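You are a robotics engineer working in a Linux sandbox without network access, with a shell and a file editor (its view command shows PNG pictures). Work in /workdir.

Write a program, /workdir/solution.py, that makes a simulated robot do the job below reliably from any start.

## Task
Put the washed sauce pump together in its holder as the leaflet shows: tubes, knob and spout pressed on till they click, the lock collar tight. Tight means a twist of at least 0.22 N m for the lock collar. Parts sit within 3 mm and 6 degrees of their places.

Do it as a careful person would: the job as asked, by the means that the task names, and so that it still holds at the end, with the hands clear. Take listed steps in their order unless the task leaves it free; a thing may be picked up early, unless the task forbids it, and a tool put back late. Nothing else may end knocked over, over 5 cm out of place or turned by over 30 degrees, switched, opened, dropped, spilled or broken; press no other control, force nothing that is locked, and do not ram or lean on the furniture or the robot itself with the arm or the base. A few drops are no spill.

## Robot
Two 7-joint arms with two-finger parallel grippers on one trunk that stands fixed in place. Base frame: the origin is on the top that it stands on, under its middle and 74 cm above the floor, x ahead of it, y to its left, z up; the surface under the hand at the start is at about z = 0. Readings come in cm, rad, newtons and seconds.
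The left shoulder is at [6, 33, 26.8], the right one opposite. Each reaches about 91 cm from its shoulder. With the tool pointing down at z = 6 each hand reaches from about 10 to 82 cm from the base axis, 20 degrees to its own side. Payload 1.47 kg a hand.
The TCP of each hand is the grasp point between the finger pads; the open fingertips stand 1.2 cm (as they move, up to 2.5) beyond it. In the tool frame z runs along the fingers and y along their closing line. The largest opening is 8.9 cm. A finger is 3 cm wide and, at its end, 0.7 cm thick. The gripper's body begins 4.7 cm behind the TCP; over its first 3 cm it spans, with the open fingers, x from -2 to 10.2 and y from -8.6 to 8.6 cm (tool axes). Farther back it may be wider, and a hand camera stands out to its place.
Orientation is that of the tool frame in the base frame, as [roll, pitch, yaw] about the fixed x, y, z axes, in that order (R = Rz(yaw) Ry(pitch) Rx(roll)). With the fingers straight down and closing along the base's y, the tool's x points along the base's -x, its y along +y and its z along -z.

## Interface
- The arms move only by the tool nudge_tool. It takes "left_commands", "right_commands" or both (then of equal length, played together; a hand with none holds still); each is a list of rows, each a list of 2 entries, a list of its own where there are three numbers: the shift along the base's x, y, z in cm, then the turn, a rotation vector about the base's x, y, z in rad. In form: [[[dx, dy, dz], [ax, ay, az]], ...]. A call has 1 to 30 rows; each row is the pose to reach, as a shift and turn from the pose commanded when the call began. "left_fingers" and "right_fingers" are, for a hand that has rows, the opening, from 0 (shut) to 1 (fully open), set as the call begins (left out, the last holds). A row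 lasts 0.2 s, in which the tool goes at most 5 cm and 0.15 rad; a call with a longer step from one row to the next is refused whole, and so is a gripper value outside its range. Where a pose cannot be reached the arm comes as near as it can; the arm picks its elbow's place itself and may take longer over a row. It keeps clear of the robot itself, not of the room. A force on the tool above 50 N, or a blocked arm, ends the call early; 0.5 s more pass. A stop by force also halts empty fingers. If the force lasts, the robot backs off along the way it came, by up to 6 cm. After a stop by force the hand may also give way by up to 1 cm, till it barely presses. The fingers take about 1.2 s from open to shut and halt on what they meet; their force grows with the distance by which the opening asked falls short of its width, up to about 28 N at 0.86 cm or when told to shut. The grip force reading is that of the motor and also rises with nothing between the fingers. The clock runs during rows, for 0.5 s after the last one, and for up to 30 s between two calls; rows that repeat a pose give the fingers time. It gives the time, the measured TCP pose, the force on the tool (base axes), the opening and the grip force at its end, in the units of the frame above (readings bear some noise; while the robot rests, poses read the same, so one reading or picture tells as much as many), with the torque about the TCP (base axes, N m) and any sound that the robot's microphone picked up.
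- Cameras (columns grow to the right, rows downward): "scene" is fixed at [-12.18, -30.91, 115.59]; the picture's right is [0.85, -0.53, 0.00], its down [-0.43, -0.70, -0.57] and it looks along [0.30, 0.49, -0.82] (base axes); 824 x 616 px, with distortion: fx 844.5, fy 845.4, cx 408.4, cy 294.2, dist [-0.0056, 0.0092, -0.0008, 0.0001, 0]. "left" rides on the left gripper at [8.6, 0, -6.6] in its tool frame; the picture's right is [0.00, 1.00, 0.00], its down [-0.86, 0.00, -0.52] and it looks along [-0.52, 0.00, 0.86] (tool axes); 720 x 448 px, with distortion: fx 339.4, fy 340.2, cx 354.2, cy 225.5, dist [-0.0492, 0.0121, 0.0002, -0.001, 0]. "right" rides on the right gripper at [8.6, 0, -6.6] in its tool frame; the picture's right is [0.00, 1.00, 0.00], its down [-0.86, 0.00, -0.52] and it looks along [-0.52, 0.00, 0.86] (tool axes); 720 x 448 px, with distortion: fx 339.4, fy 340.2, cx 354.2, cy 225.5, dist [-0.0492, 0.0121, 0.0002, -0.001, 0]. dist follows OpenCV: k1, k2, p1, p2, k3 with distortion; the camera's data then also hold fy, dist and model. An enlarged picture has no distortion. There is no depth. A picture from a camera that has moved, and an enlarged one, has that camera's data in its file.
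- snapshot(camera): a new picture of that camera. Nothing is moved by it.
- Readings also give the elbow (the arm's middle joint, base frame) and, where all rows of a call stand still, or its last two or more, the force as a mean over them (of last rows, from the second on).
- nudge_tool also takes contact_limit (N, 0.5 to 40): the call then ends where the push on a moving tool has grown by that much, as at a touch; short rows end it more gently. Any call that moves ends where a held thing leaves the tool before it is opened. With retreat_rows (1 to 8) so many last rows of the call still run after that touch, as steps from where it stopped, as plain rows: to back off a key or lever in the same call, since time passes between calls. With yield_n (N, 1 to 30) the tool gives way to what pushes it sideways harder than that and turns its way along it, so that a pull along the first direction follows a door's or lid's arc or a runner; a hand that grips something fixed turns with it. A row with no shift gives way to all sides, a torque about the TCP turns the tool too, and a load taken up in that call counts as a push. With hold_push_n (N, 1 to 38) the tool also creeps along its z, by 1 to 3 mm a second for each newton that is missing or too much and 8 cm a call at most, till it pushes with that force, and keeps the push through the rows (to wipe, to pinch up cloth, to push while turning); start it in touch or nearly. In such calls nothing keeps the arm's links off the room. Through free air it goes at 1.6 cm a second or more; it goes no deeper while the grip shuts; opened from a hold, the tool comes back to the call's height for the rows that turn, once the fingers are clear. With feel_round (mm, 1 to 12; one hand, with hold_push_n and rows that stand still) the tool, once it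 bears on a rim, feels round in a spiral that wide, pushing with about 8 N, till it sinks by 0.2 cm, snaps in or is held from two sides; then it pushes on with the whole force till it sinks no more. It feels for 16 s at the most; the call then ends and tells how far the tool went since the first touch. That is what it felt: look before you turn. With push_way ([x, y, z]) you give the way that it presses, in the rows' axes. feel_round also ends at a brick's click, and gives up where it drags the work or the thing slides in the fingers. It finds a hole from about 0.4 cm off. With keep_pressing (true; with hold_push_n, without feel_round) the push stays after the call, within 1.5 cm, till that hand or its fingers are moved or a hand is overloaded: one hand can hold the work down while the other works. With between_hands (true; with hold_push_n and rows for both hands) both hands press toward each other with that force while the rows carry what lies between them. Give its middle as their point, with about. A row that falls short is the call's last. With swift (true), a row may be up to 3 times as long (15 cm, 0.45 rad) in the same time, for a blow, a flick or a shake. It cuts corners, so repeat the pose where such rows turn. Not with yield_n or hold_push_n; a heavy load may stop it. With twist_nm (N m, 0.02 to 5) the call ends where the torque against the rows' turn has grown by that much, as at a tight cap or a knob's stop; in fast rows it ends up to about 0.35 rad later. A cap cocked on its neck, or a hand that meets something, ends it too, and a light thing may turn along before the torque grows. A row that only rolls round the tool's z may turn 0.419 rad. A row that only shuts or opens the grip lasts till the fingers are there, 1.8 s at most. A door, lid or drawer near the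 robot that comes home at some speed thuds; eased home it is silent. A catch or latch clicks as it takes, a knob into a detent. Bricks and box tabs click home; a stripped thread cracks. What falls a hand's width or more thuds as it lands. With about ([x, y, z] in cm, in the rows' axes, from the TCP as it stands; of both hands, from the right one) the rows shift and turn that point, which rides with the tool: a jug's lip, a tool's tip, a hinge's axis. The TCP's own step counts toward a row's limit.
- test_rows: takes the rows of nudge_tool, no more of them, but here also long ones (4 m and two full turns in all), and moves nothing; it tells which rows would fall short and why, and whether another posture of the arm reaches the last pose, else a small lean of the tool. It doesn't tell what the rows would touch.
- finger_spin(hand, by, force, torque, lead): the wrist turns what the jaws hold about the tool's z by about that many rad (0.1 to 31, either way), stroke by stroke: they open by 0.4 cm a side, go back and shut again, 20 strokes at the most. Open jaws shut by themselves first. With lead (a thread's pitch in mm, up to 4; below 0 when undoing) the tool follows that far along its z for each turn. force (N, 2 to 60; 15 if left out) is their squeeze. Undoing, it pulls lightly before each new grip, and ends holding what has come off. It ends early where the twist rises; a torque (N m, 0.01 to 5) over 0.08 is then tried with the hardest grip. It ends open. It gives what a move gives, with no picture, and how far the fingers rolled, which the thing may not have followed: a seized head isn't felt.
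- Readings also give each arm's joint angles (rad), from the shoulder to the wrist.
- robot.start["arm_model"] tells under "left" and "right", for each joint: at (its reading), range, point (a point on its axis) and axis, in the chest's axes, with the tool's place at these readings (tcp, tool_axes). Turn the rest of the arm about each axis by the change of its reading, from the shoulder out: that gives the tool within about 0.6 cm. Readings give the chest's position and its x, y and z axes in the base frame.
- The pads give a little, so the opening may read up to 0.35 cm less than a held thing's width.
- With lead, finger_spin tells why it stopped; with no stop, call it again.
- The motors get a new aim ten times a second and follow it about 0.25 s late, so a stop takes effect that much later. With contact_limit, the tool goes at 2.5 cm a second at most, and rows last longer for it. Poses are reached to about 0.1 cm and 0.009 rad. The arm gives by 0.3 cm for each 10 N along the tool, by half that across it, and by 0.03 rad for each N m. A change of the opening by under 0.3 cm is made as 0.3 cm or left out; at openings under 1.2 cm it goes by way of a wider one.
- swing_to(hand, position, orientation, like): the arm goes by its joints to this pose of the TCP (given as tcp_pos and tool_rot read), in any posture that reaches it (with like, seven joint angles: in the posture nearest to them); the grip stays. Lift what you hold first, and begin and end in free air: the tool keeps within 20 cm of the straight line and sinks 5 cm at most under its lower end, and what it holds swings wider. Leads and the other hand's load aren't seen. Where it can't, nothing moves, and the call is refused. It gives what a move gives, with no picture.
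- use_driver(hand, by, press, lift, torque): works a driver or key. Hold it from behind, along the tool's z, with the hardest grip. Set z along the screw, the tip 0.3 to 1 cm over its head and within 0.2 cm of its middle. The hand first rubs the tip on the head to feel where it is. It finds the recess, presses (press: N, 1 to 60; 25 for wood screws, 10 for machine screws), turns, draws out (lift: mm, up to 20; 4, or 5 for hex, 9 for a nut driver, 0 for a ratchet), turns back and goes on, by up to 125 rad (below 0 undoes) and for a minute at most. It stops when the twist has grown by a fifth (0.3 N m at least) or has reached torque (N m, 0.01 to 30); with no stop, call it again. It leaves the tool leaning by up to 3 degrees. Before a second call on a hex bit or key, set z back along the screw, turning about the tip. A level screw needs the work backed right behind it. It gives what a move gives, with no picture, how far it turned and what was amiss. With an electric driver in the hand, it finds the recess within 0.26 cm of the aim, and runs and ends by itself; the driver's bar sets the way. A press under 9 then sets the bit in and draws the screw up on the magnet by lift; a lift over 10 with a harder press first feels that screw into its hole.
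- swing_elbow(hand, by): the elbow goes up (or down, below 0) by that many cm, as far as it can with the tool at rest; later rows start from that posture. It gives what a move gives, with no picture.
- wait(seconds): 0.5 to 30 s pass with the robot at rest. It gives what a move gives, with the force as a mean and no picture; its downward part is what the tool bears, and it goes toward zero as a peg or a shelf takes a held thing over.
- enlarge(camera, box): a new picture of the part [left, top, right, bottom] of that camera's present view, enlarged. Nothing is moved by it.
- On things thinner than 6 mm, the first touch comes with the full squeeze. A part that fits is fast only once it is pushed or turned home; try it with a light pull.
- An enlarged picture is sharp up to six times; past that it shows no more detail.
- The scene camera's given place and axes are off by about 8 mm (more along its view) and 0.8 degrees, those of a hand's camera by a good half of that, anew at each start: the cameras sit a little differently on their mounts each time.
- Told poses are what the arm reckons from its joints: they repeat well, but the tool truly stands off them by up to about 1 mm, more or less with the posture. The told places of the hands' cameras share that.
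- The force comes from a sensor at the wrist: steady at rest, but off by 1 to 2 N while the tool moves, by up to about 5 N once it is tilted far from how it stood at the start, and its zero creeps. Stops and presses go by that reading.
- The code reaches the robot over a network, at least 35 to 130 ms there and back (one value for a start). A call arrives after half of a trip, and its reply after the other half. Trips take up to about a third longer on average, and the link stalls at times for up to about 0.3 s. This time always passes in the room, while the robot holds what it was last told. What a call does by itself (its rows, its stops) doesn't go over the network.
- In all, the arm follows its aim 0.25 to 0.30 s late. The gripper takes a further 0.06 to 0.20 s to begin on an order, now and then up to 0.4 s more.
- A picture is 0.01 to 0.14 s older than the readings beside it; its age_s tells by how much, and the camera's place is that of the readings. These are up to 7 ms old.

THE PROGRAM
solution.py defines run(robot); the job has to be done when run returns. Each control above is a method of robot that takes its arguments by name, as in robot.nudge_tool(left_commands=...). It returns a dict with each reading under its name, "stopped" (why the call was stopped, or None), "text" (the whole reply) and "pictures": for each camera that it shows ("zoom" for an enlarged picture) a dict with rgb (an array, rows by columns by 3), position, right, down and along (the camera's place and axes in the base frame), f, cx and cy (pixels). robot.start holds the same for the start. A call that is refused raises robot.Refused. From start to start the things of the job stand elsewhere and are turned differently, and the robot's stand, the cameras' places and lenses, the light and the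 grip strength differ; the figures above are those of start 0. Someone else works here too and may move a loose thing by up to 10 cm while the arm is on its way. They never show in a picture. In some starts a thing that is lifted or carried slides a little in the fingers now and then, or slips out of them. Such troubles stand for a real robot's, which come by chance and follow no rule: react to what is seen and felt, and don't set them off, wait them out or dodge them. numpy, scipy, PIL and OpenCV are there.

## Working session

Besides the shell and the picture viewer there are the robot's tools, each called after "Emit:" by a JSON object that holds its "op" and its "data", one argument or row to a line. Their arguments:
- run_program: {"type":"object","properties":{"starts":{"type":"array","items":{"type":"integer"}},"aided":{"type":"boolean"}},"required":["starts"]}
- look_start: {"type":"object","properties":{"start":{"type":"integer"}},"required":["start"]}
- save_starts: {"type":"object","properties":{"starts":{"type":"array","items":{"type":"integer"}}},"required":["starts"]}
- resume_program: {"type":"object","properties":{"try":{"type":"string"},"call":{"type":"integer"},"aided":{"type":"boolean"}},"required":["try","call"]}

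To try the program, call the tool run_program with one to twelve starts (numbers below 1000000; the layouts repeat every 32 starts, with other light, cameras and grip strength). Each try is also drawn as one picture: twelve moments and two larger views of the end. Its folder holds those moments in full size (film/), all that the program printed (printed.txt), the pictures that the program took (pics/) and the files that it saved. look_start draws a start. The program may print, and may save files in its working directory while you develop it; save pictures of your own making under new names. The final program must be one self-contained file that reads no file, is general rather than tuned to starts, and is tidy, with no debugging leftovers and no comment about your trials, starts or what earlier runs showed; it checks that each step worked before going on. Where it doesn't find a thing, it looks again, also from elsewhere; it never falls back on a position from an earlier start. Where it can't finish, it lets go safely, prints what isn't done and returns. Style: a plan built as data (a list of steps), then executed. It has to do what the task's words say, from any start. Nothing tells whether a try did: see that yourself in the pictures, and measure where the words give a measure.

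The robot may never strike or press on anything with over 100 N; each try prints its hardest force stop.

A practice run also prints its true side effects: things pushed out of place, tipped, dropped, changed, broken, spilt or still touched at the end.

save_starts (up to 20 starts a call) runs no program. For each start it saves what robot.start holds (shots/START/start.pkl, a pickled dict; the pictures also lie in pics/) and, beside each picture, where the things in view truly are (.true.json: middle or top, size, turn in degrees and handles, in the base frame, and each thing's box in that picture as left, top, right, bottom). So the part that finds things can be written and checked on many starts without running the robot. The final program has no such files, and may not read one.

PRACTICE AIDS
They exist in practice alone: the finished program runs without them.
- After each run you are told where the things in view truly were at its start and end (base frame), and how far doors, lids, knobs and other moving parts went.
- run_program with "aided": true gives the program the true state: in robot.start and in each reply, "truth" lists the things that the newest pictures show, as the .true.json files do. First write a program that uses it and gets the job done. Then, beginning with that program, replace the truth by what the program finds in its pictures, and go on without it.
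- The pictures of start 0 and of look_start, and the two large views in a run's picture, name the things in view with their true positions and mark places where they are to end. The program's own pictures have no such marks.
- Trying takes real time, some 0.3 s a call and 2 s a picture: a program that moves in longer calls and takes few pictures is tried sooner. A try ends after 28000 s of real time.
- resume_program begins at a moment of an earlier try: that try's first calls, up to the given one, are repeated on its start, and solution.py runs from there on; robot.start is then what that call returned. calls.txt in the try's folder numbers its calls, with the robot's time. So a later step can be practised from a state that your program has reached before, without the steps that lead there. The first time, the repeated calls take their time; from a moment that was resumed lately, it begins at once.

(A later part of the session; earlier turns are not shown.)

```bash
cd /workdir; cat src/f_handling.py
```

```text
# ---------------------------------------------------------------- taking and setting down

@dataclass
class Grasp:
    """A way to take a part: the tool's pose in the part's frame, the width held and the opening to come with."""
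    T: np.ndarray
    width: float
    opening: float


# How each part is held when it is built in: its width there, and the point (x, z) between the fingertips.
FITTING = {"ball": (1.3, 0, 0.25), "barrel": (3.6, 0, 8.0), "tube": (1.6, 0, 8.0), "spring": (2.5, 0, 3.2),
           "plunger": (1.0, 0, 7.2), "cover": (5.6, 2, 0.2), "collar": (4.7, 0, 0.5), "ring": (2.6, 0, 0.25),
           "knob": (3.8, 0, 1.1), "spout": (2.8, 0, 0.9)}
# Where a part can be held to be moved, the best place first: its width, and a point (x, z) between the pads.
HOLDS = {
    "ball": ((1.3, 0, 0.65),),
    "barrel": tuple((3.6, 0, z) for z in (9.2, 5.0, 4.0, 2.4, 0.9)),
    "tube": (*((1.6, 0, z) for z in (9.8, 5.0, 11.3, 3.5)), (2.8, 0, 1.0)),
    "spring": ((2.5, 0, 3.3), (2.5, 0, 2.25)),
    "plunger": (*((1.0, 0, z) for z in (7.5, 5.5, 4.0, 9.2, 2.5)), (2.9, 0, 0.7)),
    "cover": tuple((5.6, x, 0.6) for x in (0, 2, -2, 4, -4)),
    "collar": ((4.7, 0, 1.1), (4.7, 0, 0.5)),
    "ring": ((2.6, 0, 0.8),),
    "knob": ((3.8, 0, 2.0), (2.2, 0, 0.7)),
    "spout": ((2.8, 0, 2.0), (2.8, 0, 0.9)),
}
KEYED = ("cover", "spout")          # the parts that are not round
TWO_ENDED = ("spring", "ring")      # the parts that have no top and bottom
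SQUAT = ("ring", "collar", "knob", "spout")     # the parts that may be let go a little over the table
# The cover can also be pinched lengthwise, with a finger's corner in its big hole: middle (x) and width.
PINCHES = ((-4.87, 2.26), (2.87, 6.26))
# Where on the pad an anchor may lie (across, back from the tip), and what that costs.
PAD_SPOTS = ((0, 1.2, 0), (0, 0.7, 0.2), (0, 0.4, 0.4), (0.7, 0.7, 0.6), (-0.7, 0.7, 0.6), (0.8, 0.4, 1.0),
             (-0.8, 0.4, 1.0), (1.2, 0.3, 2.0), (-1.2, 0.3, 2.0))
# How far each finger opens, the margin round the gripper, and what that costs.
CLEARANCES = ((1.0, 1.2, 0), (0.9, 0.6, 0.4), (0.6, 0.4, 1.0), (0.35, 0.2, 2.5))
FREE_RANGE = ((-17, -34, 0), (17, 35, 2 * np.pi))       # where parts may be set down: x, y, yaw in the station's frame
STEEPEST = np.radians(64)
EASY = 2.6          # a grasp that costs less has room to spare
SQUEEZE = 1.0       # so far under a part's width the fingers are told to shut
SHOVE = 6.0         # so far a part is pushed where no grasp fits
EMPTY_FLOOR = 12.0  # the empty hand crosses the table no lower than this


def end_for_end(kind):
    return turned(pose(), [0, np.pi, 0], SHAPES[kind].middle)


def pinches(middle, width):
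    """Tool poses in the cover's frame that put the fingers' corners into its thickness, on its centre line."""
    pitches = np.radians([22, 30, 40, 50, -22, -30, -40, -50])
    axes = downward(np.array([-np.pi / 2, np.pi / 2]))[:, None] @ rotation(np.outer(pitches, [0, 1, 0]))
    corners = np.c_[-1.6 * np.sign(pitches), 0 * pitches, 0 * pitches + tip(width)]
    aside = (0.6 / np.tan(2 * pitches) * [[1], [-1]])[..., None] * [0, 1, 0]
    return pose((middle, 0, 0.17) + aside - (axes @ corners[..., None])[..., 0], axes).reshape(-1, 4, 4)


def fouls(shape, grasps, width):
    """For grasps, whether the fingers would shut on or beside an edge that stands out beyond the width."""
    x, y, z = np.abs(apply(inverse(grasps), shape.creases[:, 0]) - (tip(width) - 3) * UP).T
    return ((x < 1.75) & (y > width / 2 + 0.1) & (y < width / 2 + 1.7) & (z < 3.3)).any(0)


@functools.cache
def grasp_tables(kind, fitting):
    """The ways to hold a part: for each, the width held, tool poses in the part's frame and their costs."""
    if fitting and kind != "ball":
        (width, x, z), yaws = FITTING[kind], ROUND[:1] if kind in KEYED else ROUND
        return [(width, pose((x, 0, z + tip(width)), downward(yaws)), 0 * yaws)]
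    yaws = ROUND[::12] if kind == "cover" else ROUND
    axes = (downward(yaws)[:, None] @ rotation(np.outer(ROUND, [0, 1, 0]))).reshape(-1, 3, 3)
    tables = {}
    for (rank, (width, x, z)), (across, back, cost) in itertools.product(enumerate(HOLDS[kind]), PAD_SPOTS):
        grasps = pose((x, 0, z) - axes @ (across, 0, tip(width) - back), axes)
        grasps = grasps[~fouls(SHAPES[kind], grasps, width) & (back < 0.5 or kind != "ball")]
        grasps = np.r_[grasps, end_for_end(kind) @ grasps] if kind in TWO_ENDED else grasps
        tables.setdefault(width, []).append((grasps, np.full(len(grasps), 0.1 * rank + cost)))
    return ([(width, *map(np.concatenate, zip(*found))) for width, found in tables.items()]
            + [(width, pinches(middle, width), 1.0) for middle, width in PINCHES if kind == "cover"])


def levelled(part):
    """The pose of a round part spun about its own axis so that its y axis is level."""
    if part.kind == "ball":
        return pose(part.middle - part.shape.middle)
    if part.kind in KEYED:
        return part.T
    T = part.T @ end_for_end(part.kind) if part.kind in TWO_ENDED and lean(part.T) > 2 else part.T
    axis = T[:3, 2]
    return pose(T[:3, 3], rotation(tipping(UP, axis)) @ spin(azimuth(axis) if 0.4 < lean(T) < 2.7 else 0.0))


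def is_upright(part):
    return lean(levelled(part)) < 0.06


def lift_needed(tools, hand):
    """For tool poses, how much higher the gripper has to be to stay over the table; endless if it leans too far."""
    fingers, body = ((tools[..., 2, :3] @ corners_of(points).T).min(-1) + tools[..., 2, 3]
                     for points in (hand.fingers, hand.body))
    steep = (np.pi - lean(tools) < STEEPEST) & (np.abs(tools[..., 2, 1]) < 0.55)
    return np.where(steep, np.maximum(0.14 - fingers, 0.8 - body).clip(0), np.inf)


def landings(kind, grasps, width):
    """For grasps, the best way to set the part down, upright if that can be: its cost, its pose at
    the origin, and how far over the table it has to be let go."""
    ways = rests(kind)
    costs = np.where(lean(ways) < 0.1, 0, 3 + 4 * lean(ways))
    if kind in TWO_ENDED:
        ways, costs = np.r_[ways, ways @ end_for_end(kind)], np.r_[costs, costs]
    spins = np.pi / 2 - azimuth(grasps[:, :3, 1]) + [[0], [np.pi]]
    ways = (ways[:, None, None] @ pose(axes=spin(spins * (kind not in KEYED)))).reshape(2 * len(ways), -1, 4, 4)
    tools = ways @ grasps
    lifts = lift_needed(tools, Hand(width))
    costs = np.repeat(costs, 2)[:, None] + 1.5 * (np.pi - lean(tools)) + 3 * np.abs(tools[..., 2, 1]) + 1.2 * lifts + (lifts > 0)
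    costs[lifts > (1.7 if kind in SQUAT else 0)] = np.inf
    best = costs.argmin(0), np.arange(len(grasps))
    return costs[best], ways[best], lifts[best]


def clear_grasps(part, fitting, obstacles, failed):
    """The grasps that the gripper has room for, each after its cost; tool poses like the failed ones cost more."""
    own, others, found = Relief([part]), Relief(obstacles), []
    for width, grasps, costs in grasp_tables(part.kind, fitting):
        tools, shut = part.T @ grasps, Hand(width)
        costs = costs + 1.5 * (np.pi - lean(tools)) + 6 * np.abs(tools[:, 2, 1])
        costs += sum(3 * (np.linalg.norm((tools - tool) * [2, 2, 2, 1], axis=(1, 2)) < 1.5) for tool in failed)
        keep = np.flatnonzero(lift_needed(tools, shut) == 0)
        keep = keep[shut.clears(others, tools[keep], 0.1)]
        keep = keep[part.shape.depth(apply(grasps[keep], shut.fingers)).max(1, initial=0) < 0.07]
        if len(keep) and not fitting:
            costs[keep] += landings(part.kind, grasps[keep], width)[0]
            keep = keep[costs[keep] < np.inf]
        for gap, margin, cost in CLEARANCES:
            hand = Hand(width + 2 * gap)
            fits = hand.clears(others, tools[keep], margin)
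            fits[fits] = hand.clears(own, tools[keep[fits]], 0.2)
            found += [(costs[k] + cost, Grasp(grasps[k], width, width + 2 * gap)) for k in keep[fits]]
            keep = keep[~fits]
    return found


def clear_shoves(part, obstacles, count=8000):
    """Ways to push a part toward open ground with the shut fingers: cost, and the first and last tool pose."""
    others, hand, points, ways = Relief(obstacles), Hand(0.0), part.points(0.3), spin(ROUND)[:, :, 0]
    lanes = points + steps(0, SHOVE, 0.5)[:, None, None] * ways[:, None, None]
    free = np.flatnonzero(others.gap(lanes, 0.1).min(1) > min(0, others.gap(points, 0.1)) - 0.15)
    if not len(free):
        return []
    chosen, aims = RANDOM.choice(free, count), RANDOM.choice(points, count) - 0.5 * UP
    room, rear, ways = others.distance(lanes[:, -1]).min(1)[chosen], (points @ ways.T).min(0)[chosen], ways[chosen]
    tools = pose(axes=rotation(RANDOM.normal(0, 0.45, (count, 3)) * [1, 1, 0]) @ downward(RANDOM.uniform(0, 2 * np.pi, count)))
    corners = apply(tools, corners_of(hand.fingers))
    behind = np.sum(aims * ways, 1) - rear + RANDOM.uniform(0.8, 3, count)
    tools = shifted(tools, aims - behind[:, None] * ways - corners[np.arange(count), corners[..., 2].argmin(1)])
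    costs = (0.5 * (5 - room).clip(0) + 1.5 * (np.pi - lean(tools)) + aims[:, 2] - points[:, 2].min()
             + 2 * np.abs(np.cross(aims - part.middle, ways)[:, 2]) / part.shape.reach)
    keep = np.flatnonzero(lift_needed(shifted(tools, -0.1 * UP), hand) == 0)
    for along in steps(0, SHOVE + 1.5, 0.6):
        keep = keep[hand.clears(others, shifted(tools[keep], along * ways[keep]), 0.3)]
    keep = keep[hand.clears(Relief([part]), tools[keep], 0.3)]
    return [(costs[k], (tools[k], shifted(tools[k], (SHOVE + 1.5) * ways[k]))) for k in keep]


class Handler:
    """Takes parts up and sets them down."""

    def __init__(self, scene):
        self.scene, self.arm = scene, scene.arm
        self.holding = None         # the name of the part in the hand
        self.failed = []            # the tool poses of grasps that have not worked

    # -- planning

    def reachable(self, options, tool_of, relief):
        """Those of the options (cost, choice) whose tool pose the arm reaches, the cheapest first."""
        options = sorted(options, key=lambda option: option[0])
        for first in range(0, len(options), 120):
            costs = self.arm.approaches(np.array([tool_of(choice) for _, choice in options[first:first + 120]]), relief)[0]
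            yield from sorted(((cost + 0.5 * effort, choice) for (cost, choice), effort in zip(options[first:], costs)
                               if effort < np.inf), key=lambda option: option[0])

    def grasps(self, part, fitting, obstacles):
        part.T = levelled(part)
        return self.reachable(clear_grasps(part, fitting, obstacles, self.failed), lambda grasp: part.T @ grasp.T,
                              Relief(obstacles + [part]))

    def cheapest(self, part, fitting, obstacles):
        return next(self.grasps(part, fitting, obstacles), (np.inf,))[0]

    def shoves(self, part):
        others = self.scene.things(without=part)
        return self.reachable(clear_shoves(part, others), lambda ends: ends[0], Relief(others))

    def free_places(self, part, grasp):
        """Poses for a part at free spots of the table where the arm can set it down with this grasp."""
        scene = self.scene
        things = scene.things(without=part) + scene.pump() + scene.bases()
        relief, (_, (resting,), (lift,)) = Relief(things), landings(part.kind, grasp.T[None], grasp.width)
        resting = shifted(resting, -Thing(part.kind, resting).middle * [1, 1, 0])
        marks = RANDOM.uniform(*FREE_RANGE, (4000, 3))
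        places = scene.station.T @ pose(marks * [1, 1, 0], spin(marks[:, 2])) @ resting
        outlines, spots = apply(places, scatter(part.shape.skin(0.3), 24)), places[:, :3, 3]
        room = relief.distance(outlines).min(1)
        out = np.linalg.norm((spots - self.arm.shoulder)[:, :2], axis=1)
        costs = (0.5 * (6 - room).clip(0) + 0.3 * (np.abs(out - 41) - 13).clip(0) + RANDOM.uniform(0, 0.7, len(room))
                 + 0.15 * (17 - np.linalg.norm(marks[:, :2], axis=1)).clip(0)
                 + 0.01 * np.linalg.norm(spots - part.middle, axis=1))
        fits = (room > 1.8) & (largest(np.abs(local(scene.station.T, outlines)) - (*WORK_ROOM, 99)).min(1) > 0.5)
        fits[fits] = Hand(grasp.width + 1.6).clears(relief, shifted(places[fits] @ grasp.T, (lift + 0.3) * UP), 0.8)
        return (place for _, place in self.reachable(zip(costs[fits], places[fits]),
                                                     lambda place: shifted(place @ grasp.T, lift * UP), relief))

    def good_places(self, part, grasp):
        """The free places, first those from which the part is easy to take for building in or for standing up."""
        obstacles, poor = self.scene.things(without=part) + self.scene.pump(), []
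        for place in itertools.islice(self.free_places(part, grasp), 30):
            moved = Thing(part.kind, place)
            cost = self.cheapest(moved, is_upright(moved), obstacles) - EASY * (not is_upright(moved))
            if cost < EASY:
                yield place
            else:
                poor.append((cost, place))
        yield from (place for _, place in sorted(poor, key=lambda option: option[0]))

    def lookout(self, tool, opening, relief):
        """A pose drawn back from a grasp, from which the hand's camera sees the part."""
        hand, above = Hand(opening), shifted(tool, 2.5 * UP)
        for rise in (0, 2, 4, 6):
            lookout = shifted(above, rise * UP - 4 * tool[:3, 2])
            way = pose(np.linspace(above[:3, 3], lookout[:3, 3], 8)[1:], tool[:3, :3])
            if hand.clears(relief, way, 0.2).all():
                return lookout
        return shifted(tool, 6.5 * UP)

    def is_handy(self, name):
        """Whether a part stands upright and can be taken as it is built in, beside the pump as it will then be."""
        scene, part = self.scene, self.scene.parts[name]
        if not is_upright(part) or scene.lying_on(part) or scene.crowds_the_foot(part):
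            return False
        others = scene.things(without=part)
        cost = self.cheapest(part, True, others + scene.pump(before=name))
        return cost < EASY or cost < self.cheapest(part, False, others) + 0.5

    def neighbours(self, part, waiting):
        """The names of the loose parts near this one, the nearest first."""
        apart = {name: np.linalg.norm(self.scene.parts[name].middle - part.middle) - self.scene.parts[name].shape.reach
                 for name in self.scene.loose() if name not in waiting}
        return sorted((name for name in apart if apart[name] < part.shape.reach + 8), key=apart.get)

    def in_the_way(self, part, waiting):
        """The names of the loose parts that keep the gripper from this one."""
        near = {name: self.scene.parts[name] for name in self.neighbours(part, waiting)}
        fixed = [thing for thing in self.scene.things(without=part) if thing not in near.values()]
        for _, grasp in self.grasps(part, False, fixed):
            hand, tools = Hand(grasp.opening), (part.T @ grasp.T)[None]
            return [name for name in near if not hand.clears(Relief([near[name]]), tools, 0.6)[0]]
        return []

    # -- moves

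    def approach(self, part, fitting):
        """Goes to the lookout of the best grasp that works, and gives that grasp or None."""
        relief, others = Relief(self.scene.things()), self.scene.things(without=part)
        grasps = (grasp for _, grasp in itertools.islice(self.grasps(part, fitting, others), 40)
                  if fitting or next(self.free_places(part, grasp), None) is not None)
        for grasp in itertools.islice(grasps, 6):
            tool = part.T @ grasp.T
            if self.arm.go(self.lookout(tool, grasp.opening, relief), relief, [shifted(tool, 2.5 * UP), tool],
                           EMPTY_FLOOR, grasp.opening):
                return grasp
        return None

    def take(self, name, fitting):
        """Takes a part up, as it is built in or to move it; False if there is no grasp for it."""
        arm, scene, part = self.arm, self.scene, self.scene.parts[name]
        grasp = self.approach(part, fitting)
        if not grasp:
            return False
        scene.look_closely(name)
        tool = part.T @ grasp.T
        if not arm.move(shifted(tool, 2.5 * UP), contact_limit=4):
            arm.settle(shifted(tool, 2.5 * UP))
            arm.sink(tool, 0.4, 4)
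        reached = np.linalg.norm(arm.tool[:3, 3] - tool[:3, 3]) < 0.3
        if reached:
            arm.fingers(grasp.width - SQUEEZE)
        if not reached or abs(arm.width - grasp.width) > 0.3:
            arm.fingers(grasp.opening)
            arm.rise(3)
            scene.lose(name)
            self.failed.append(tool)
            raise Trouble(f"the fingers did not {'shut on' if reached else 'reach'} the {part.kind}")
        held = inverse(arm.tool) @ part.T
        held[:3, :3] = rotation([1, 0, 1] * turn_between(held, inverse(grasp.T))) @ held[:3, :3]
        held[1, 3] = inverse(grasp.T)[1, 3]
        if part.kind == "ball":
            held = pose(Thing("ball", held).middle, downward(0.0)) @ pose(-part.shape.middle)
        arm.load, arm.load_width, self.holding = Thing(part.kind, held), arm.width, name
        del scene.parts[name]
        if fitting:
            scene.measure_load(scene.picture(arm.held.points(1.0)), [0.3, 0.12, 0.02, 0.005, 0.01, 0.05])
        arm.rise(2.5)
        return True

    def let_go(self, gap):
        """Opens the fingers by so much a side."""
        arm = self.arm
        self.scene.parts[self.holding] = arm.held
        arm.load = self.holding = None
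        arm.fingers(arm.load_width + 2 * gap)

    def set_down(self):
        """Sets the part in the hand down on a free spot."""
        arm, scene, name = self.arm, self.scene, self.holding
        grasp, relief = Grasp(inverse(arm.load.T), arm.width, arm.width), Relief(scene.things())
        lift = landings(arm.load.kind, grasp.T[None], grasp.width)[2][0]
        for place in itertools.islice(self.good_places(arm.held, grasp), 8):
            tool = shifted(place @ grasp.T, lift * UP)
            if arm.go(shifted(tool, 1.5 * UP), relief, [tool]):
                break
        else:
            raise Trouble(f"no free place was found for the {arm.load.kind}")
        scene.measure_load(scene.picture(arm.held.points(1.0)), [0.15, 0.05, 0.3, 0.01, 0.08, 0.02])
        tool = shifted(place @ inverse(arm.load.T), lift * UP)
        arm.move(shifted(tool, 1.2 * UP))
        arm.sink(shifted(tool, -0.8 * UP), 0.2, 2.5)
        self.let_go(0.8)
        scene.parts[name].T = place
        arm.travel(arm.line(arm.aim, shifted(arm.aim, 2.5 * UP), self.lookout(arm.aim, arm.width, Relief(scene.things()))))
        scene.look_closely(name)

    def shove(self, name):
        """Pushes a part along the table with the shut fingers; False if there is no room for that."""
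        arm, scene = self.arm, self.scene
        for _, (start, end) in itertools.islice(self.shoves(scene.parts[name]), 12):
            if arm.go(shifted(start, 4 * UP), Relief(scene.things()), [start, end], EMPTY_FLOOR, 0.0):
                if not arm.sink(start, 0.4, 4):
                    arm.sink(end, 0.3, 7)
                    arm.move(shifted(arm.aim, 0.5 * unit((start - end)[:3, 3])))
                arm.rise(4)
                scene.lose(name)
                return True
        return False

    def move_aside(self, name, waiting=()):
        """Moves a part to a free spot and stands it up there; where no grasp fits, it makes room or pushes the part."""
        scene, part = self.scene, self.scene.parts[name]
        blockers = [other for other in scene.lying_on(part) if other not in waiting]
        if not blockers and self.take(name, False):
            return self.set_down()
        blockers = blockers or self.in_the_way(part, (name, *waiting))
        if not blockers and not self.shove(name):
            blockers = self.neighbours(part, (name, *waiting))
            if not blockers:
                raise Trouble(f"no grasp was found for the {part.kind}")
        return self.move_aside(blockers[0], (*waiting, name)) if blockers else None

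    def locate(self, name):
        """Makes sure that the table is known and this part is found on it."""
        scene = self.scene
        if scene.stale:
            scene.take_stock(scene.tour(SURVEY))
        if name not in scene.parts and "cover" in scene.loose() and scene.parts["cover"].middle[2] > 0.6:
            self.move_aside("cover")
            scene.take_stock(scene.tour(SURVEY))
        if name not in scene.parts:
            scene.take_stock(scene.tour(SECOND_SURVEY))
        if name not in scene.parts:
            scene.stale = True
            raise Trouble(f"the {kind_of(name)} was not found")

    def make_handy(self, name):
        for _ in range(6):
            self.locate(name)
            if self.is_handy(name):
                return
            self.move_aside(name)
        raise Trouble(f"the {kind_of(name)} could not be laid ready")

    def empty_hand(self):
        """After a trouble: notes a part that has left the fingers, or sets down one that is still in them."""
        arm = self.arm
        if arm.load_gone:
            self.scene.lose(self.holding)
            arm.load = self.holding = None
            arm.rise(3)
        elif arm.load:
            self.set_down()
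```

```bash
cd /workdir; cat src/g_building.py src/h_plan.py
```

```text
# ---------------------------------------------------------------- building

PARKING = pose((12, -66, 38), downward(0.0))        # where the right hand waits
WORK_YAW = -np.pi / 2       # parts are built in with the hand's camera on this side of the station
TRIES = 8
# What is added to the aim (x, y in the station's frame) at each try to set a part on.
NUDGES = ((0, 0), (0, 0), (0, 0.1), (0, 0), (0, -0.1), (0.1, 0), (0, 0), (-0.1, 0), (0, 0.2), (0, 0), (0, -0.2), (0, 0.1))
# How far each guide may stand aside at its lower end, and how far it may lean.
PLAY = {"foot": (0.2, 0.004), "barrel": (0.15, 0.02), "tube": (0.15, 0.02), "plunger": (0.15, 0.04)}
HARDEST = 47.0              # N: the hardest press
FLANGED = ("barrel", "tube")        # the parts that the fingertips press by a flange
STIFFNESS = 17.0            # N for each cm that the hand is told to go into what it presses on
GIVE = 0.015                # cm that the hand gives way for each N that pushes it sideways
STROKE = 0.9                # the hand turns the collar from so far on one side of WORK_YAW to the other
# N m: the twist at which the collar begins to seat, the least that is accepted, and the one aimed at.
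SNUG, ENOUGH, TIGHT = 0.11, 0.26, 0.33


@dataclass(frozen=True)
class Step:
    """A step of the job.  Heights are those of the part over its seat."""
    part: str
    action: str             # the method of Builder that does it
    onto: tuple = ()        # what guides the part on its way down, each with the height at which they meet
    home: float = 0.0       # below this height it is on, and may be let go or pressed or screwed home
    peek: tuple = (0, 0, 0)     # how far aside (in tool axes) it is held while its place is looked at
    firm: float = 9.0       # N: so hard it may be pushed on a rim to slide in
    rests_on: str = ""      # a hidden part that it must be felt to come down on

    @property
    def clear(self):
        """The height from which the part is lowered."""
        return self.onto[0][1] + 3


class Builder:
    """Carries out the steps of the plan."""

    def __init__(self, robot):
        self.rig = Rig(robot)
        self.arm, self.scene = self.rig.left, Scene(self.rig)
        self.handler = Handler(self.scene)
        self.done, self.misses = set(), Counter()
        self.free = np.zeros(3)     # the force reading with nothing touched
        self.trim = np.zeros(3)     # what is added to the aim while a part is lowered

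    def has_done(self, step):
        return step in self.done and (step.part in self.scene.built or not step.onto)

    def carry_out(self, step):
        """Tries a step; False if it has not worked."""
        self.done.discard(step)
        try:
            self.handler.empty_hand()
            getattr(self, step.action)(step)
            self.done.add(step)
        except Trouble as trouble:
            print(f"{step.action} {step.part}: {trouble}")
        return step in self.done

    def withdraw(self):
        """Lets go of anything that is still held, and lifts the hand clear."""
        arm = self.arm
        for action in (self.handler.empty_hand, self.put_down_here, lambda: arm.fingers(arm.width + 0.8),
                       lambda: arm.rise(GATE - arm.tool[2, 3])):
            try:
                action()
            except Trouble as trouble:
                print(f"withdraw: {trouble}")

    def put_down_here(self):
        if self.arm.load and not self.arm.load_gone:
            self.arm.sink(shifted(self.arm.aim, -(self.arm.held.points(0.5)[:, 2].min() + 0.5) * UP), 0.3, 3)
            self.handler.let_go(0.8)
        self.arm.load = None

    # -- getting ready

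    def survey(self, _):
        """Parks the right hand, and finds the holder, the rack, the leaflet and the parts."""
        scene, right = self.scene, self.rig.right
        found = scene.find_station()
        if np.linalg.norm(right.tool[:3, 3] - PARKING[:3, 3]) > 2:
            right.go(PARKING, Relief([Thing("leaflet", pose((50, y, 0))) for y in (-50, -10, 30, 70)]), floor=28)
        if not found:
            self.arm.go(turned(shifted(self.arm.aim, 2 * UP), 0.5 * UP, self.arm.aim[:3, 3]), Relief([]), floor=GATE)
            raise Trouble("the holder was not seen")
        views = scene.tour(SURVEY)
        if len(views) < 4 or not scene.calibrate(views):
            raise Trouble("the holder does not fit the pictures")
        scene.take_stock(views)

    def clear_foot(self, _):
        """Moves away what lies on the foot or stands too near it."""
        scene = self.scene
        for name in WANTED:
            for _ in range(TRIES):
                self.handler.locate(name)
                if not scene.crowds_the_foot(scene.parts[name]):
                    break
                self.handler.move_aside(name)
            else:
                raise Trouble(f"the {kind_of(name)} could not be moved away")

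    def lay_ready(self, step):
        self.handler.make_handy(step.part)

    # -- bringing a part to its place

    def height(self, step):
        return self.arm.held.T[2, 3] - self.scene.seat(step.part)[2, 3]

    def tool_for(self, step, height):
        """The tool pose at which the part in the hand stands upright so far over its seat."""
        seat, load = shifted(self.scene.seat(step.part), height * UP), self.arm.load
        if load.kind not in KEYED:
            seat[:3, :3] = self.scene.foot.T[:3, :3] @ spin(azimuth(downward(WORK_YAW) @ load.T[:3, 0]))
        return seat @ inverse(load.T)

    def aside(self, name, z):
        """How far from its place a guide stands at a height over the table."""
        if name == "foot":
            return np.zeros(3)
        part = self.scene.parts[name]
        along = min(z - part.T[2, 3], part.shape.solids[-1].high[2])
        return (part.T[:3, 3] + along * part.T[:3, 2] - self.scene.seat(name)[:3, 3]) * [1, 1, 0]

    def way(self, step, height):
        """The tool pose at which the part in the hand is in line with its guides, so far over its seat."""
        scene, tool = self.scene, self.tool_for(step, height)
        (first, _), (last, mouth) = step.onto[0], step.onto[-1]
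        a, b = (self.aside(name, scene.seat(step.part)[2, 3] + height) for name in (first, last))
        share = ramp(height - mouth, 0.3, 1.5)
        if first != last:
            p, q = (scene.seat(name)[:3, 3] * [1, 1, 0] for name in (first, last))
            tool = turned(tool, np.cross(q - p, b - a) / ((q - p) @ (q - p) + 0.01), share * p + (1 - share) * q)
        return shifted(tool, share * a + (1 - share) * b + self.trim)

    def measure_guide(self, name, view):
        """Fits the foot or a part that is built in to a picture."""
        scene, (shift, tilt) = self.scene, PLAY[name]
        thing = scene.foot if name == "foot" else scene.parts[name]
        seen, others = Thing(thing.kind, thing.T), [*scene.things(without=thing), self.arm.held]
        if fit(seen, [view], [shift, shift, 0.01, tilt, tilt, 0.01], shift + 8 * tilt, others, pivot=thing.T[:3, 3]) > 0.3:
            thing.T = pose(seen.T[:3, 3] * [1, 1, 0], spin(azimuth(seen.T[:3, 0]))) if name == "foot" else seen.T

    def line_up(self, step):
        """Brings the part over its place by a picture of both."""
        arm, scene = self.arm, self.scene
        over = self.tool_for(step, step.clear)
        peek = over @ pose(step.peek)
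        if np.linalg.norm((arm.aim - over)[:2, 3]) < 1 and np.linalg.norm(turn_between(arm.aim, over)) < 0.2:
            arm.travel(arm.line(arm.aim, shifted(arm.aim, (peek - arm.aim)[2, 3] * UP), peek))
        elif not arm.go(peek, Relief(scene.things()), [over, self.tool_for(step, 0)]):
            raise Trouble("the arm found no way to the pump")
        rims = [scene.seat(step.part if name == "foot" else name)[:3, 3] * [1, 1, 0] + 2 * circle(2, 1)
                + (scene.seat(step.part)[2, 3] + mouth - 1.5) * UP for name, mouth in step.onto]
        view = scene.picture(arm.held.points(1.0), *rims)
        if not (scene.measure_load(view, [0.05, 0.03, 0.4, 0.005, 0.02, 0.02])
                or scene.measure_load(view, [0.5, 0.05, 0.8, 0.01, 0.15, 0.1])):
            raise Trouble(f"the {arm.load.kind} does not sit in the fingers as it should")
        for name, _ in step.onto:
            self.measure_guide(name, view)
        start = self.way(step, step.clear - 0.2)
        arm.travel(arm.line(arm.aim, shifted(start, (arm.aim - start)[2, 3] * UP), start))
        self.free = arm.read("force")

    def clicked(self):
        """Whether a snap was heard since the part was taken."""
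        return any("snap" in sound for sound in self.rig.heard)

    def push(self, limit, depth, stride):
        """Presses straight down bit by bit, giving way to sideways forces, up to a force or a depth or a snap."""
        arm, hold = self.arm, self.arm.tool[:3, 3]
        for _ in range(int((limit / STIFFNESS + depth) / stride) + 4):
            force = arm.read("force") - self.free
            if force[2] > limit or arm.tool[2, 3] < hold[2] - depth or self.clicked():
                break
            hold += GIVE * force * [1, 1, 0]
            aside = (0.6 * (hold - arm.tool[:3, 3]) + GIVE * force) * [1, 1, 0]
            if arm.run([shifted(arm.aim, aside - stride * UP)] * 3):
                break

    def relax(self):
        """Takes the push off without moving what is held."""
        self.arm.move(shifted(self.arm.aim, (self.arm.tool - self.arm.aim)[:3, 3] + 0.03 * UP))

    def lower(self, step, end):
        """Lowers the part along its way to the height end or to where it rests; False if it stands on a rim."""
        arm = self.arm
        nudge, stops = self.trim.copy(), [mouth + over for _, mouth in step.onto for over in (1.9, 1.1, 0.45)] + [end]
        for _ in range(len(stops) + 8):
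            stop = next((stop for stop in stops if stop < self.height(step) - 0.25), end)
            if not arm.run([self.way(step, height) for height in steps(self.height(step), stop, 0.25)[1:]], contact_limit=3):
                if stop == end:
                    return True
                self.trim += ((arm.aim @ arm.load.T - arm.held.T)[:3, 3] + nudge - self.trim) * [0.6, 0.6, 0]
                continue
            touch = arm.tool[:3, 3]
            if self.height(step) > step.home:
                self.push(step.firm, 0.25, 0.12)
            if self.height(step) <= step.home:
                return True
            given = (arm.tool[:3, 3] - touch) * [1, 1, 0]
            nudge, self.trim = nudge + given, self.trim + given
            if arm.tool[2, 3] > touch[2] - 0.15 or np.linalg.norm(nudge) > 0.45:
                break
        return False

    def set_on(self, step, end=-0.8):
        """Takes the part and brings it down onto its place, unless it is there already."""
        arm, scene = self.arm, self.scene
        if step.part in scene.built:
            return None
        self.handler.make_handy(step.part)
        if not self.handler.take(step.part, True):
            self.handler.move_aside(step.part)
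            raise Trouble("the arm found no way to the part")
        self.rig.heard.clear()
        try:
            for _ in range(3):
                self.trim = scene.foot.T[:3, :2] @ NUDGES[self.misses[step] % len(NUDGES)]
                self.line_up(step)
                if self.lower(step, end):
                    return None
                self.misses[step] += 1
            raise Trouble("it would not go on")
        except Trouble:
            if np.linalg.norm((arm.held.T - scene.seat(step.part))[:2, 3]) > 1:
                raise
            if not arm.load_gone:
                self.lift_off(step)
                raise
        self.leave(step)
        return self.check(step, step.home)

    def lift_off(self, step):
        self.arm.rise(step.clear - step.peek[2] - self.height(step))

    def let_go(self, step, gap):
        """Opens the fingers, and notes the part as standing on its place."""
        if self.arm.load:
            place, seat = self.arm.held.T[:2, 3], self.scene.seat(step.part)
            if step.action != "drop_in":
                seat[:2, 3] = place
            self.handler.let_go(gap)
            self.scene.parts[step.part].T = seat
            self.scene.built.add(step.part)

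    def leave(self, step):
        """Lets go of the part on its place, and lifts the hand over the pump."""
        self.let_go(step, 0.6)
        top = max(self.scene.parts[name].points(0.5)[:, 2].max() for name in self.scene.built)
        self.arm.rise(max(top, 6) + 4 - self.arm.aim[2, 3])

    def check(self, step, high=0.0):
        """Makes sure by pictures that a part sits on its place, or no more than `high` over it."""
        arm, scene, part = self.arm, self.scene, self.scene.parts[step.part]
        place = part.T
        for turn in (STROKE, -2 * STROKE, 0):
            view = scene.picture(part.points(1.0))
            for height in np.arange(0, high + 0.1, 0.4):
                part.T = shifted(place, height * UP)
                fit(part, [view], [0.15, 0.15, 0.02, 0.01, 0.01, 0.03], 0.2, scene.things(without=part))
                score, sight = scene.shown(part, [view])
                if score > 0.4 or sight < 0.18:
                    part.T = shifted(part.T, -height * UP) if score > 0.4 else place
                    return
            arm.travel(arm.line(arm.aim, turned(shifted(arm.aim, 1.5 * UP), turn * UP, arm.aim[:3, 3])))
        scene.lose(step.part)
        raise Trouble("it is not seen on its place")

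    # -- the ways to build a part in

    def drop_in(self, step):
        """Holds the part into its place as far as the fingers allow, and lets it go."""
        self.set_on(step, end=step.home - 0.1)
        self.leave(step)
        self.check(step)

    def slide_on(self, step):
        """Slides the part down its guides till it rests."""
        self.set_on(step)
        if self.arm.load and self.height(step) < -0.55 and step.rests_on:
            self.lift_off(step)
            self.scene.lose(step.rests_on)
            raise Trouble(f"the {step.rests_on} was not felt under it")
        if self.arm.load and self.height(step) > 0.15:
            self.push(8, self.height(step), 0.15)
            self.relax()
        self.leave(step)
        self.check(step)

    def press_on(self, step):
        """Presses a part home till it clicks: in the grip as hard as that holds, and else from on top."""
        self.set_on(step)
        if self.arm.load:
            self.push(HARDEST if step.part in FLANGED else 12, 2.0, 0.2)
            self.relax()
        self.leave(step)
        if not self.clicked():
            self.press_from_above(step)
        self.check(step, 0 if self.clicked() else step.home)
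        if not self.clicked():
            raise Trouble("it did not click")

    def press_from_above(self, step):
        """Presses on a part's top with the fingertips."""
        arm, part, opening = self.arm, self.scene.parts[step.part], 2.6 * (step.part == "barrel")
        top = pose(apply(part.T, part.shape.solids[0].high[2] * UP[None])[0] + tip(opening) * UP,
                   self.scene.foot.T[:3, :3] @ downward(WORK_YAW))
        over = shifted(top, (step.home + 0.6) * UP)
        arm.fingers(opening)
        arm.travel(arm.line(arm.aim, shifted(top, (arm.aim - top)[2, 3] * UP), over))
        arm.settle(over)
        self.free = arm.read("force")
        arm.sink(shifted(arm.aim, -(step.home + 1.1) * UP), 0.2, 3)
        self.push(HARDEST, 2.0, 0.2)
        self.relax()
        self.leave(step)
        arm.fingers(5)

    def screw_on(self, step):
        """Sets the collar on the thread and turns it, stroke by stroke, until it is tight."""
        arm, scene, width = self.arm, self.scene, FITTING["collar"][0]
        self.set_on(step)
        if arm.load:
            axis = apply(arm.tool, arm.load.T[None, :3, 3] * [1, 0, 1])[0] * [1, 1, 0]
            self.push(2.0, 0.3, 0.1)
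            self.turn(axis, STROKE, 0.05)
            self.let_go(step, 0.4)
        else:
            axis = scene.parts[step.part].T[:3, 3] * [1, 1, 0]
            arm.fingers(width + 0.8)
        grip = pose(axis + (scene.seat(step.part)[2, 3] + 2.9) * UP, scene.foot.T[:3, :3] @ downward(WORK_YAW + STROKE))
        arm.travel(arm.line(arm.aim, shifted(grip, (arm.aim - grip)[2, 3] * UP)))
        twists = [0.0]
        while not (tight := twists[-1] > TIGHT or sum(twist > ENOUGH for twist in twists) > 2) and len(twists) < 25:
            arm.travel(arm.line(arm.aim, grip))
            zero = arm.read("wrist_torque")[2]
            arm.fingers(width - SQUEEZE)
            snug = twists[-1] > SNUG or self.turn(axis, 2 * STROKE, 0.12) or arm.read("wrist_torque")[2] - zero > SNUG
            twists.append(self.tighten(axis, zero) if snug else 0.0)
            arm.fingers(width + 0.8)
        self.leave(step)
        self.check(step, 0 if tight else step.home)
        if not tight:
            raise Trouble("it did not get tight")

    def turn(self, axis, angle, drop):
        """Turns the hand clockwise about an upright axis; gives the reason if it was stopped."""
        arm = self.arm
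        return arm.run([shifted(turned(arm.aim, -part * angle * UP, axis), -part * drop * UP)
                        for part in steps(0, 1, 0.061 / angle)[1:]], twist_nm=SNUG + 0.02)

    def tighten(self, axis, zero):
        """Turns on in small steps while that takes some twist, until it is tight; gives the twist that is held."""
        arm, twists = self.arm, []
        while len(twists) < 6 or (len(twists) < 30 and max(twists[-3:]) > SNUG):
            arm.run([turned(arm.aim, -0.008 * UP, axis)] * 3)
            twists.append(arm.read("wrist_torque")[2] - zero)
            if twists[-1] > TIGHT:
                return twists[-1]
        return np.median(twists[-5:])


# ---------------------------------------------------------------- the job

PLAN = [
    Step("the table", "survey"),
    Step("the foot", "clear_foot"),
    Step("ball 1", "drop_in", onto=(("foot", 1.45),), home=1.5),
    Step("ball 2", "drop_in", onto=(("foot", 1.45),), home=1.5),
    *(Step(name, "lay_ready") for name in ("cover", "barrel", "plunger", "spring", "tube", "collar", "ring 1", "ring 2",
                                           "knob", "spout")),
    Step("barrel", "press_on", onto=(("foot", 1.5),), home=1.2, peek=(-1.5, 0, 0)),
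    Step("tube", "press_on", onto=(("foot", 1.5),), home=1.2, peek=(0, 3, 0)),
    Step("spring", "drop_in", onto=(("barrel", 8.4),), home=5.5, firm=2.0),
    Step("plunger", "slide_on", onto=(("barrel", 3.9),), home=2.0, firm=5.0, rests_on="spring"),
    Step("cover", "slide_on", onto=(("tube", 4.1), ("barrel", 2.0)), home=1.0, peek=(-5, 0, -3)),
    Step("collar", "screw_on", onto=(("plunger", 5.9), ("barrel", 1.1)), home=0.8, peek=(-1, 0, -1)),
    Step("ring 1", "slide_on", onto=(("plunger", 5.6),), home=2.0),
    Step("ring 2", "slide_on", onto=(("plunger", 4.4),), home=2.0),
    Step("knob", "press_on", onto=(("plunger", 1.15),), home=0.7),
    Step("spout", "press_on", onto=(("tube", 1.35),), home=0.8, peek=(0, 3.5, 0)),
]


def run(robot):
    builder, troubles = Builder(robot), Counter()
    while (left := [step for step in PLAN if not builder.has_done(step)]) and troubles[left[0]] < TRIES:
        troubles[left[0]] += not builder.carry_out(left[0])
    builder.withdraw()
    print("not done: " + ", ".join(step.part for step in left if step.onto) if left else "the pump is put together")
```

```bash
cd /workdir; cat dev/harness.py dev/rec.py dev/sum.py dev/v1.py dev/td1.py dev/t1.py dev/edit.py dev/build.sh; ls runs | tail -20; ls runs/020_start169 | head -20
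```

```text
# ======== dev harness
import pickle,time,traceback
np.set_printoptions(precision=2,suppress=True,linewidth=200)
NAMES={'valve ball':'ball','return spring':'spring','plunger':'plunger','pump cover':'cover','portion ring':'ring','outlet tube':'tube','lock collar':'collar','red knob':'knob','swivel spout':'spout','pump barrel':'barrel','valve foot':'foot'}
DEV=dict(log='log.txt',truth=[],spy=None)
def log(*a):
    with open(DEV['log'],'a') as f: print(*a,file=f)
def _pack(r):
    r=dict(r)
    if r.get('pictures'): r['pictures']={n:{**p,'rgb':cv2.imencode('.png',p['rgb'])[1]} for n,p in r['pictures'].items()}
    return r
class Spy:
    def __init__(s,robot,record=True):
        s.r=robot; s.start=robot.start; s.Refused=robot.Refused; s.n=0; DEV['spy']=s
        s.out=open('replies.pkl','wb') if record else None
        if s.out: pickle.dump(_pack(robot.start),s.out)
    def __getattr__(s,name):
        def f(**k):
            s.n+=1
            try: r=getattr(s.r,name)(**k)
            except s.r.Refused as e:
                if s.out: pickle.dump((name,str(e)),s.out); s.out.flush()
                log(s.n,name,'REFUSED',str(e)[:200]); raise
            if s.out: pickle.dump((name,_pack(r)),s.out); s.out.flush()
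            if r.get('truth'): DEV['truth']=r['truth']
            h='right' if 'right_commands' in k or k.get('hand')=='right' else 'left'
            opt=' '.join(f"{a.split('_')[-1]}={round(b,2) if isinstance(b,float) else b}" for a,b in k.items() if 'commands' not in a and a not in('position','orientation','like','hand'))
            if name=='wait': pass
            elif h+'_tcp_pos' in r:
                extra={a:str(b)[:80] for a,b in r.items() if a not in('stopped','text','t','truth','pictures','chest position','chest axes') and not a.startswith(('left_','right_')) and 'joints allow' not in a and 'so far' not in a and 'stopped in' not in a}
                st=(r['stopped'] or '').replace('the force on the tool changed by as much as was asked','touch').replace('stopped in ','').replace(' (left hand)','').split(';')[0][:70]
                log(s.n,f"t{r['t']:.0f}",name[:2]+h[0],len(k.get(h+'_commands',())),opt,'p',*r[h+'_tcp_pos'],'r',*r[h+'_tool_rot'],'F',*r[h+'_force'],'M',*r[h+'_wrist_torque'],'w',r[h+'_grip_width'],st,extra or '')
            elif name=='test_rows':
                if 'every row' not in r['text']: log(s.n,'test',h,r['text'][:200].replace('\n',' '))
            else: log(s.n,name,opt)
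            return r
        return f
def _vs(thing):
    c=[t for t in DEV['truth'] if NAMES.get(t['name'])==thing.kind]
    s=f"{thing.middle} lean {np.degrees(lean(thing.T)):.1f}"
    if not c: return s
    t=min(c,key=lambda t:np.linalg.norm(t['centre']-thing.middle))
    return s+f" err {thing.middle-t['centre']} tilt {t['tilt']}"
def _wrap(owner,name,after):
    old=getattr(owner,name)
    def new(*a,**k):
        r=old(*a,**k); after(r,*a,**k); return r
    setattr(owner,name,new)
_search,_fit=search,fit
def search(kind,*a):
    DEV['quiet']=True; th,sc=_search(kind,*a); DEV['quiet']=False
    log('  SEARCH',kind,f'{sc:.2f}',th and _vs(th)); return th,sc
def fit(thing,views,slack,*a,**k):
    T0=thing.T; m0=thing.middle; q=_fit(thing,views,slack,*a,**k)
    if len(views)==1 and np.any(slack): log('  fit',thing.kind,f'q {q:.2f} moved',thing.middle-m0,np.degrees(turn_between(T0,thing.T)).round(1),'at',_vs(thing))
    return q
_wrap(Scene,'shown',lambda r,s,p,v:log('  shown',p.kind,f'{r[0]:.2f} sight {r[1]:.2f} views {len(v)}'))
_wrap(Scene,'calibrate',lambda r,s,v:log('  CALIB',r,len(v),s.station.T[:3,3],s.mount_error[:3,3],len(s.leaflets)))
_wrap(Handler,'approach',lambda r,s,p,fit_:log('  APPROACH',p.kind,fit_,r and f'w {r.width:.1f} open {r.opening:.1f} tilt {np.degrees(np.pi-lean(p.T@r.T)):.0f}'))
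_wrap(Builder,'lower',lambda r,s,st,*a:log('  LOWER',st.part,r,f'height {s.height(st):.2f}','held',s.arm.held.T[:2,3],'trim',s.trim))
_wrap(Builder,'line_up',lambda r,s,st:log('  LINEUP',st.part,s.trim,'held',s.arm.held.T[:3,3],'targets',*[(s.way(st,m+.3)@s.arm.load.T)[:2,3] for _,m in st.onto],'load y',round(s.arm.load.T[1,3],2)))
_carry=Builder.carry_out
def _carry_out(s,step):
    DEV['step']=step.action+' '+step.part; log(f'== {step.action} {step.part} call {DEV["spy"].n} cpu {time.process_time():.0f}'); return _carry(s,step)
Builder.carry_out=_carry_out
_print=print
def print(*a,**k):
    if 'file' in k: return _print(*a,**k)
    log('!!',*a); _print(*a)
_run=run
def run(robot):
    try: _run(Spy(robot))
    except Exception: log('CRASH',traceback.format_exc()); raise
    log(f'END cpu {time.process_time():.0f}')
def _dump(view,s,*a,**k):
    with open(DEV.get('states','states.pkl'),'ab') as f:
        pickle.dump(dict(n=DEV['spy'].n,parts={n:(p.kind,p.T) for n,p in s.parts.items()},built=set(s.built),station=s.station.T,foot=s.foot.T,leaflets=[l.T for l in s.leaflets],
                         load=s.arm.load and (s.arm.load.kind,s.arm.load.T),mount_error=s.mount_error.copy(),step=DEV.get('step'),aim=s.arm.aim),f)
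_wrap(Scene,'picture',_dump)
import pickle,cv2,glob,numpy as np
def stream(p):
    with open(p,'rb') as f:
        while True:
            try: yield pickle.load(f)
            except (EOFError,pickle.UnpicklingError): return
def unpack(r):
    if isinstance(r,dict) and r.get('pictures'): r=dict(r); r['pictures']={n:{**p,'rgb':cv2.imdecode(p['rgb'],1)} for n,p in r['pictures'].items()}
    return r
def rdir(s): return sorted(glob.glob(f'/workdir/runs/*_start{s}'))[-1] if str(s).isdigit() else s
class Replay:
    class Refused(Exception): pass
    def __init__(s,d): s.it=stream(d+'/replies.pkl'); s.start=unpack(next(s.it))
    def __getattr__(s,name):
        def f(**k):
            n,r=next(s.it); assert n==name,(n,name)
            if isinstance(r,str): raise s.Refused(r)
            return unpack(r)
        return f
class Run:
    """Recorded run: at(n) gives (Builder with state at picture call n, view, truth)."""
    def __init__(s,start,S):
        s.d=rdir(start); s.R=list(stream(s.d+'/replies.pkl')); s.states={x['n']:x for x in stream(s.d+'/states.pkl')}; s.S=S
    def at(s,n):
        S=s.S; st=s.states[n]
        class Rb: start=unpack(s.R[0])
        B=S.Builder(Rb); sc=B.scene
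        for k in (*range(1,12),n-1):
            if isinstance(s.R[k][1],dict): B.rig.readings.update({a:b for a,b in s.R[k][1].items() if a!='pictures'})
        sc.station,sc.foot=S.Thing('station',st['station']),S.Thing('foot',st['foot']); sc.leaflets=[S.Thing('leaflet',T) for T in st['leaflets']]
        sc.parts={k:S.Thing(*p) for k,p in st['parts'].items()}; sc.built=set(st['built']); sc.mount_error[:]=st['mount_error']
        B.arm.load=st['load'] and S.Thing(*st['load']); B.arm.aim=st['aim']
        r=unpack(s.R[n][1]); return B,sc.view(list(r['pictures'].values())[0]),r.get('truth')
"""summary of runs: python dev/sum.py START..."""
import sys,re,glob
for s in sys.argv[1:]:
    d=sorted(glob.glob(f'/workdir/runs/*_start{s}'))[-1]; L=open(d+'/log.txt').read().splitlines()
    print('#####',s,d.split('/')[-1]); step=''; out=[]
    for l in L:
        if l.startswith('=='): step=l.split(' call')[0][3:]; n=l.split('call ')[1].split()[0]
        m=re.match(r'(\d+) ',l)
        if m: n=m.group(1)
        if l.startswith(('!!','CRASH','END')) or 'REFUSED' in l: out.append(f'[{n}] {l[:150]}')
        elif l.startswith('  LOWER') and 'False' in l: out.append(f'[{n}] {l.strip()}')
        elif 'passed its limit' in l or 'blocked' in l: out.append(f'[{n}] {step}: '+re.sub(r'.* w [\d.]+ ','',l)[:90])
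        elif "'heard'" in l and 'snap' not in l: out.append(f'[{n}] {step}: '+l[l.index('{'):][:90])
        elif "'heard'" in l: out.append(f"[{n}] {step} snap F "+' '.join(l.split(' F ')[1].split()[:3]))
    print('\n'.join(out)); print('moves:',sum('APPROACH' in l and 'False' in l for l in L),'searches:',sum('SEARCH' in l for l in L),'last',L[-2][:20])
exec(open('/workdir/dev/vis.py').read()); from rec import *
R=Run(sys.argv[1],S); ims=[]
for n in map(int,sys.argv[2:]):
    B,v,tr=R.at(n); sc=B.scene; th=[p for k,p in sc.parts.items() if k in sc.built]+([B.arm.held] if B.arm.load else [])
    ims.append(cv2.resize(overlay(v,th,sc.fixtures()),(720,448)))
cv2.imwrite('/tmp/v.png',montage(ims,2,labels=sys.argv[2:]))
__m=__name__; __name__="x"; exec(open("/workdir/dev/topdown.py").read()); __name__=__m
from rec import *
R=Run(sys.argv[1],S); ims=[]
for n in map(int,sys.argv[2:]):
    n=min(R.states,key=lambda k:abs(k-n))
    B,v,tr=R.at(n); ims.append(topdown(B.scene,n,[B.arm.held] if B.arm.load else [],k=7))
cv2.imwrite('/tmp/td.png',montage(ims,min(3,len(ims))))
import sys; sys.path.insert(0,'/workdir/dev')
from rec import *
d=rdir(sys.argv[1]); last={}
for n,r in enumerate(stream(d+'/replies.pkl')):
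    if n==0 or isinstance(r[1],str) or not r[1].get('pictures'): continue
    out=[]
    for t in r[1].get('truth') or []:
        if t['name'] in sys.argv[2].split(',') and t['centre'][2]>float(sys.argv[3]) and abs(t['centre'][0]-30)<5.5:
            s=f"{t['name'].split()[-1]} {t['centre']} t{t['tilt']} y{t['yaw']}"
            if last.get(t['name'])!=s: out.append(s); last[t['name']]=s
    if out: print(n,' | '.join(out))
print(r[0]); 
class F:
    def __init__(s,p): s.p='/workdir/src/'+p; s.s=open(s.p).read()
    def rep(s,a,b):
        assert s.s.count(a)==1,(a,s.s.count(a)); s.s=s.s.replace(a,b); s.save()
    def between(s,a,b,new):
        assert s.s.count(a)==1,(a,s.s.count(a))
        i=s.s.index(a); j=len(s.s) if b is None else s.s.index(b,i+1); s.s=s.s[:i]+new+s.s[j:]; s.save()
    def save(s): open(s.p,'w').write(s.s)
cd /workdir; cat src/[a-z]_*.py dev/harness.py > solution.py; python -m py_compile solution.py && python -m pyflakes solution.py 2>/dev/null | grep -v redefinition | head
017_start151
017_start152
017_start153
017_start154
017_start155
017_start156
017_start157
017_start158
017_start159
018_start160
018_start161
018_start162
018_start163
019_start164
019_start165
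019_start166
020_start167
020_start168
020_start169
020_start170
calls.txt
film
film.png
log.txt
pics
printed.txt
replies.pkl
solution.py
states.pkl
```

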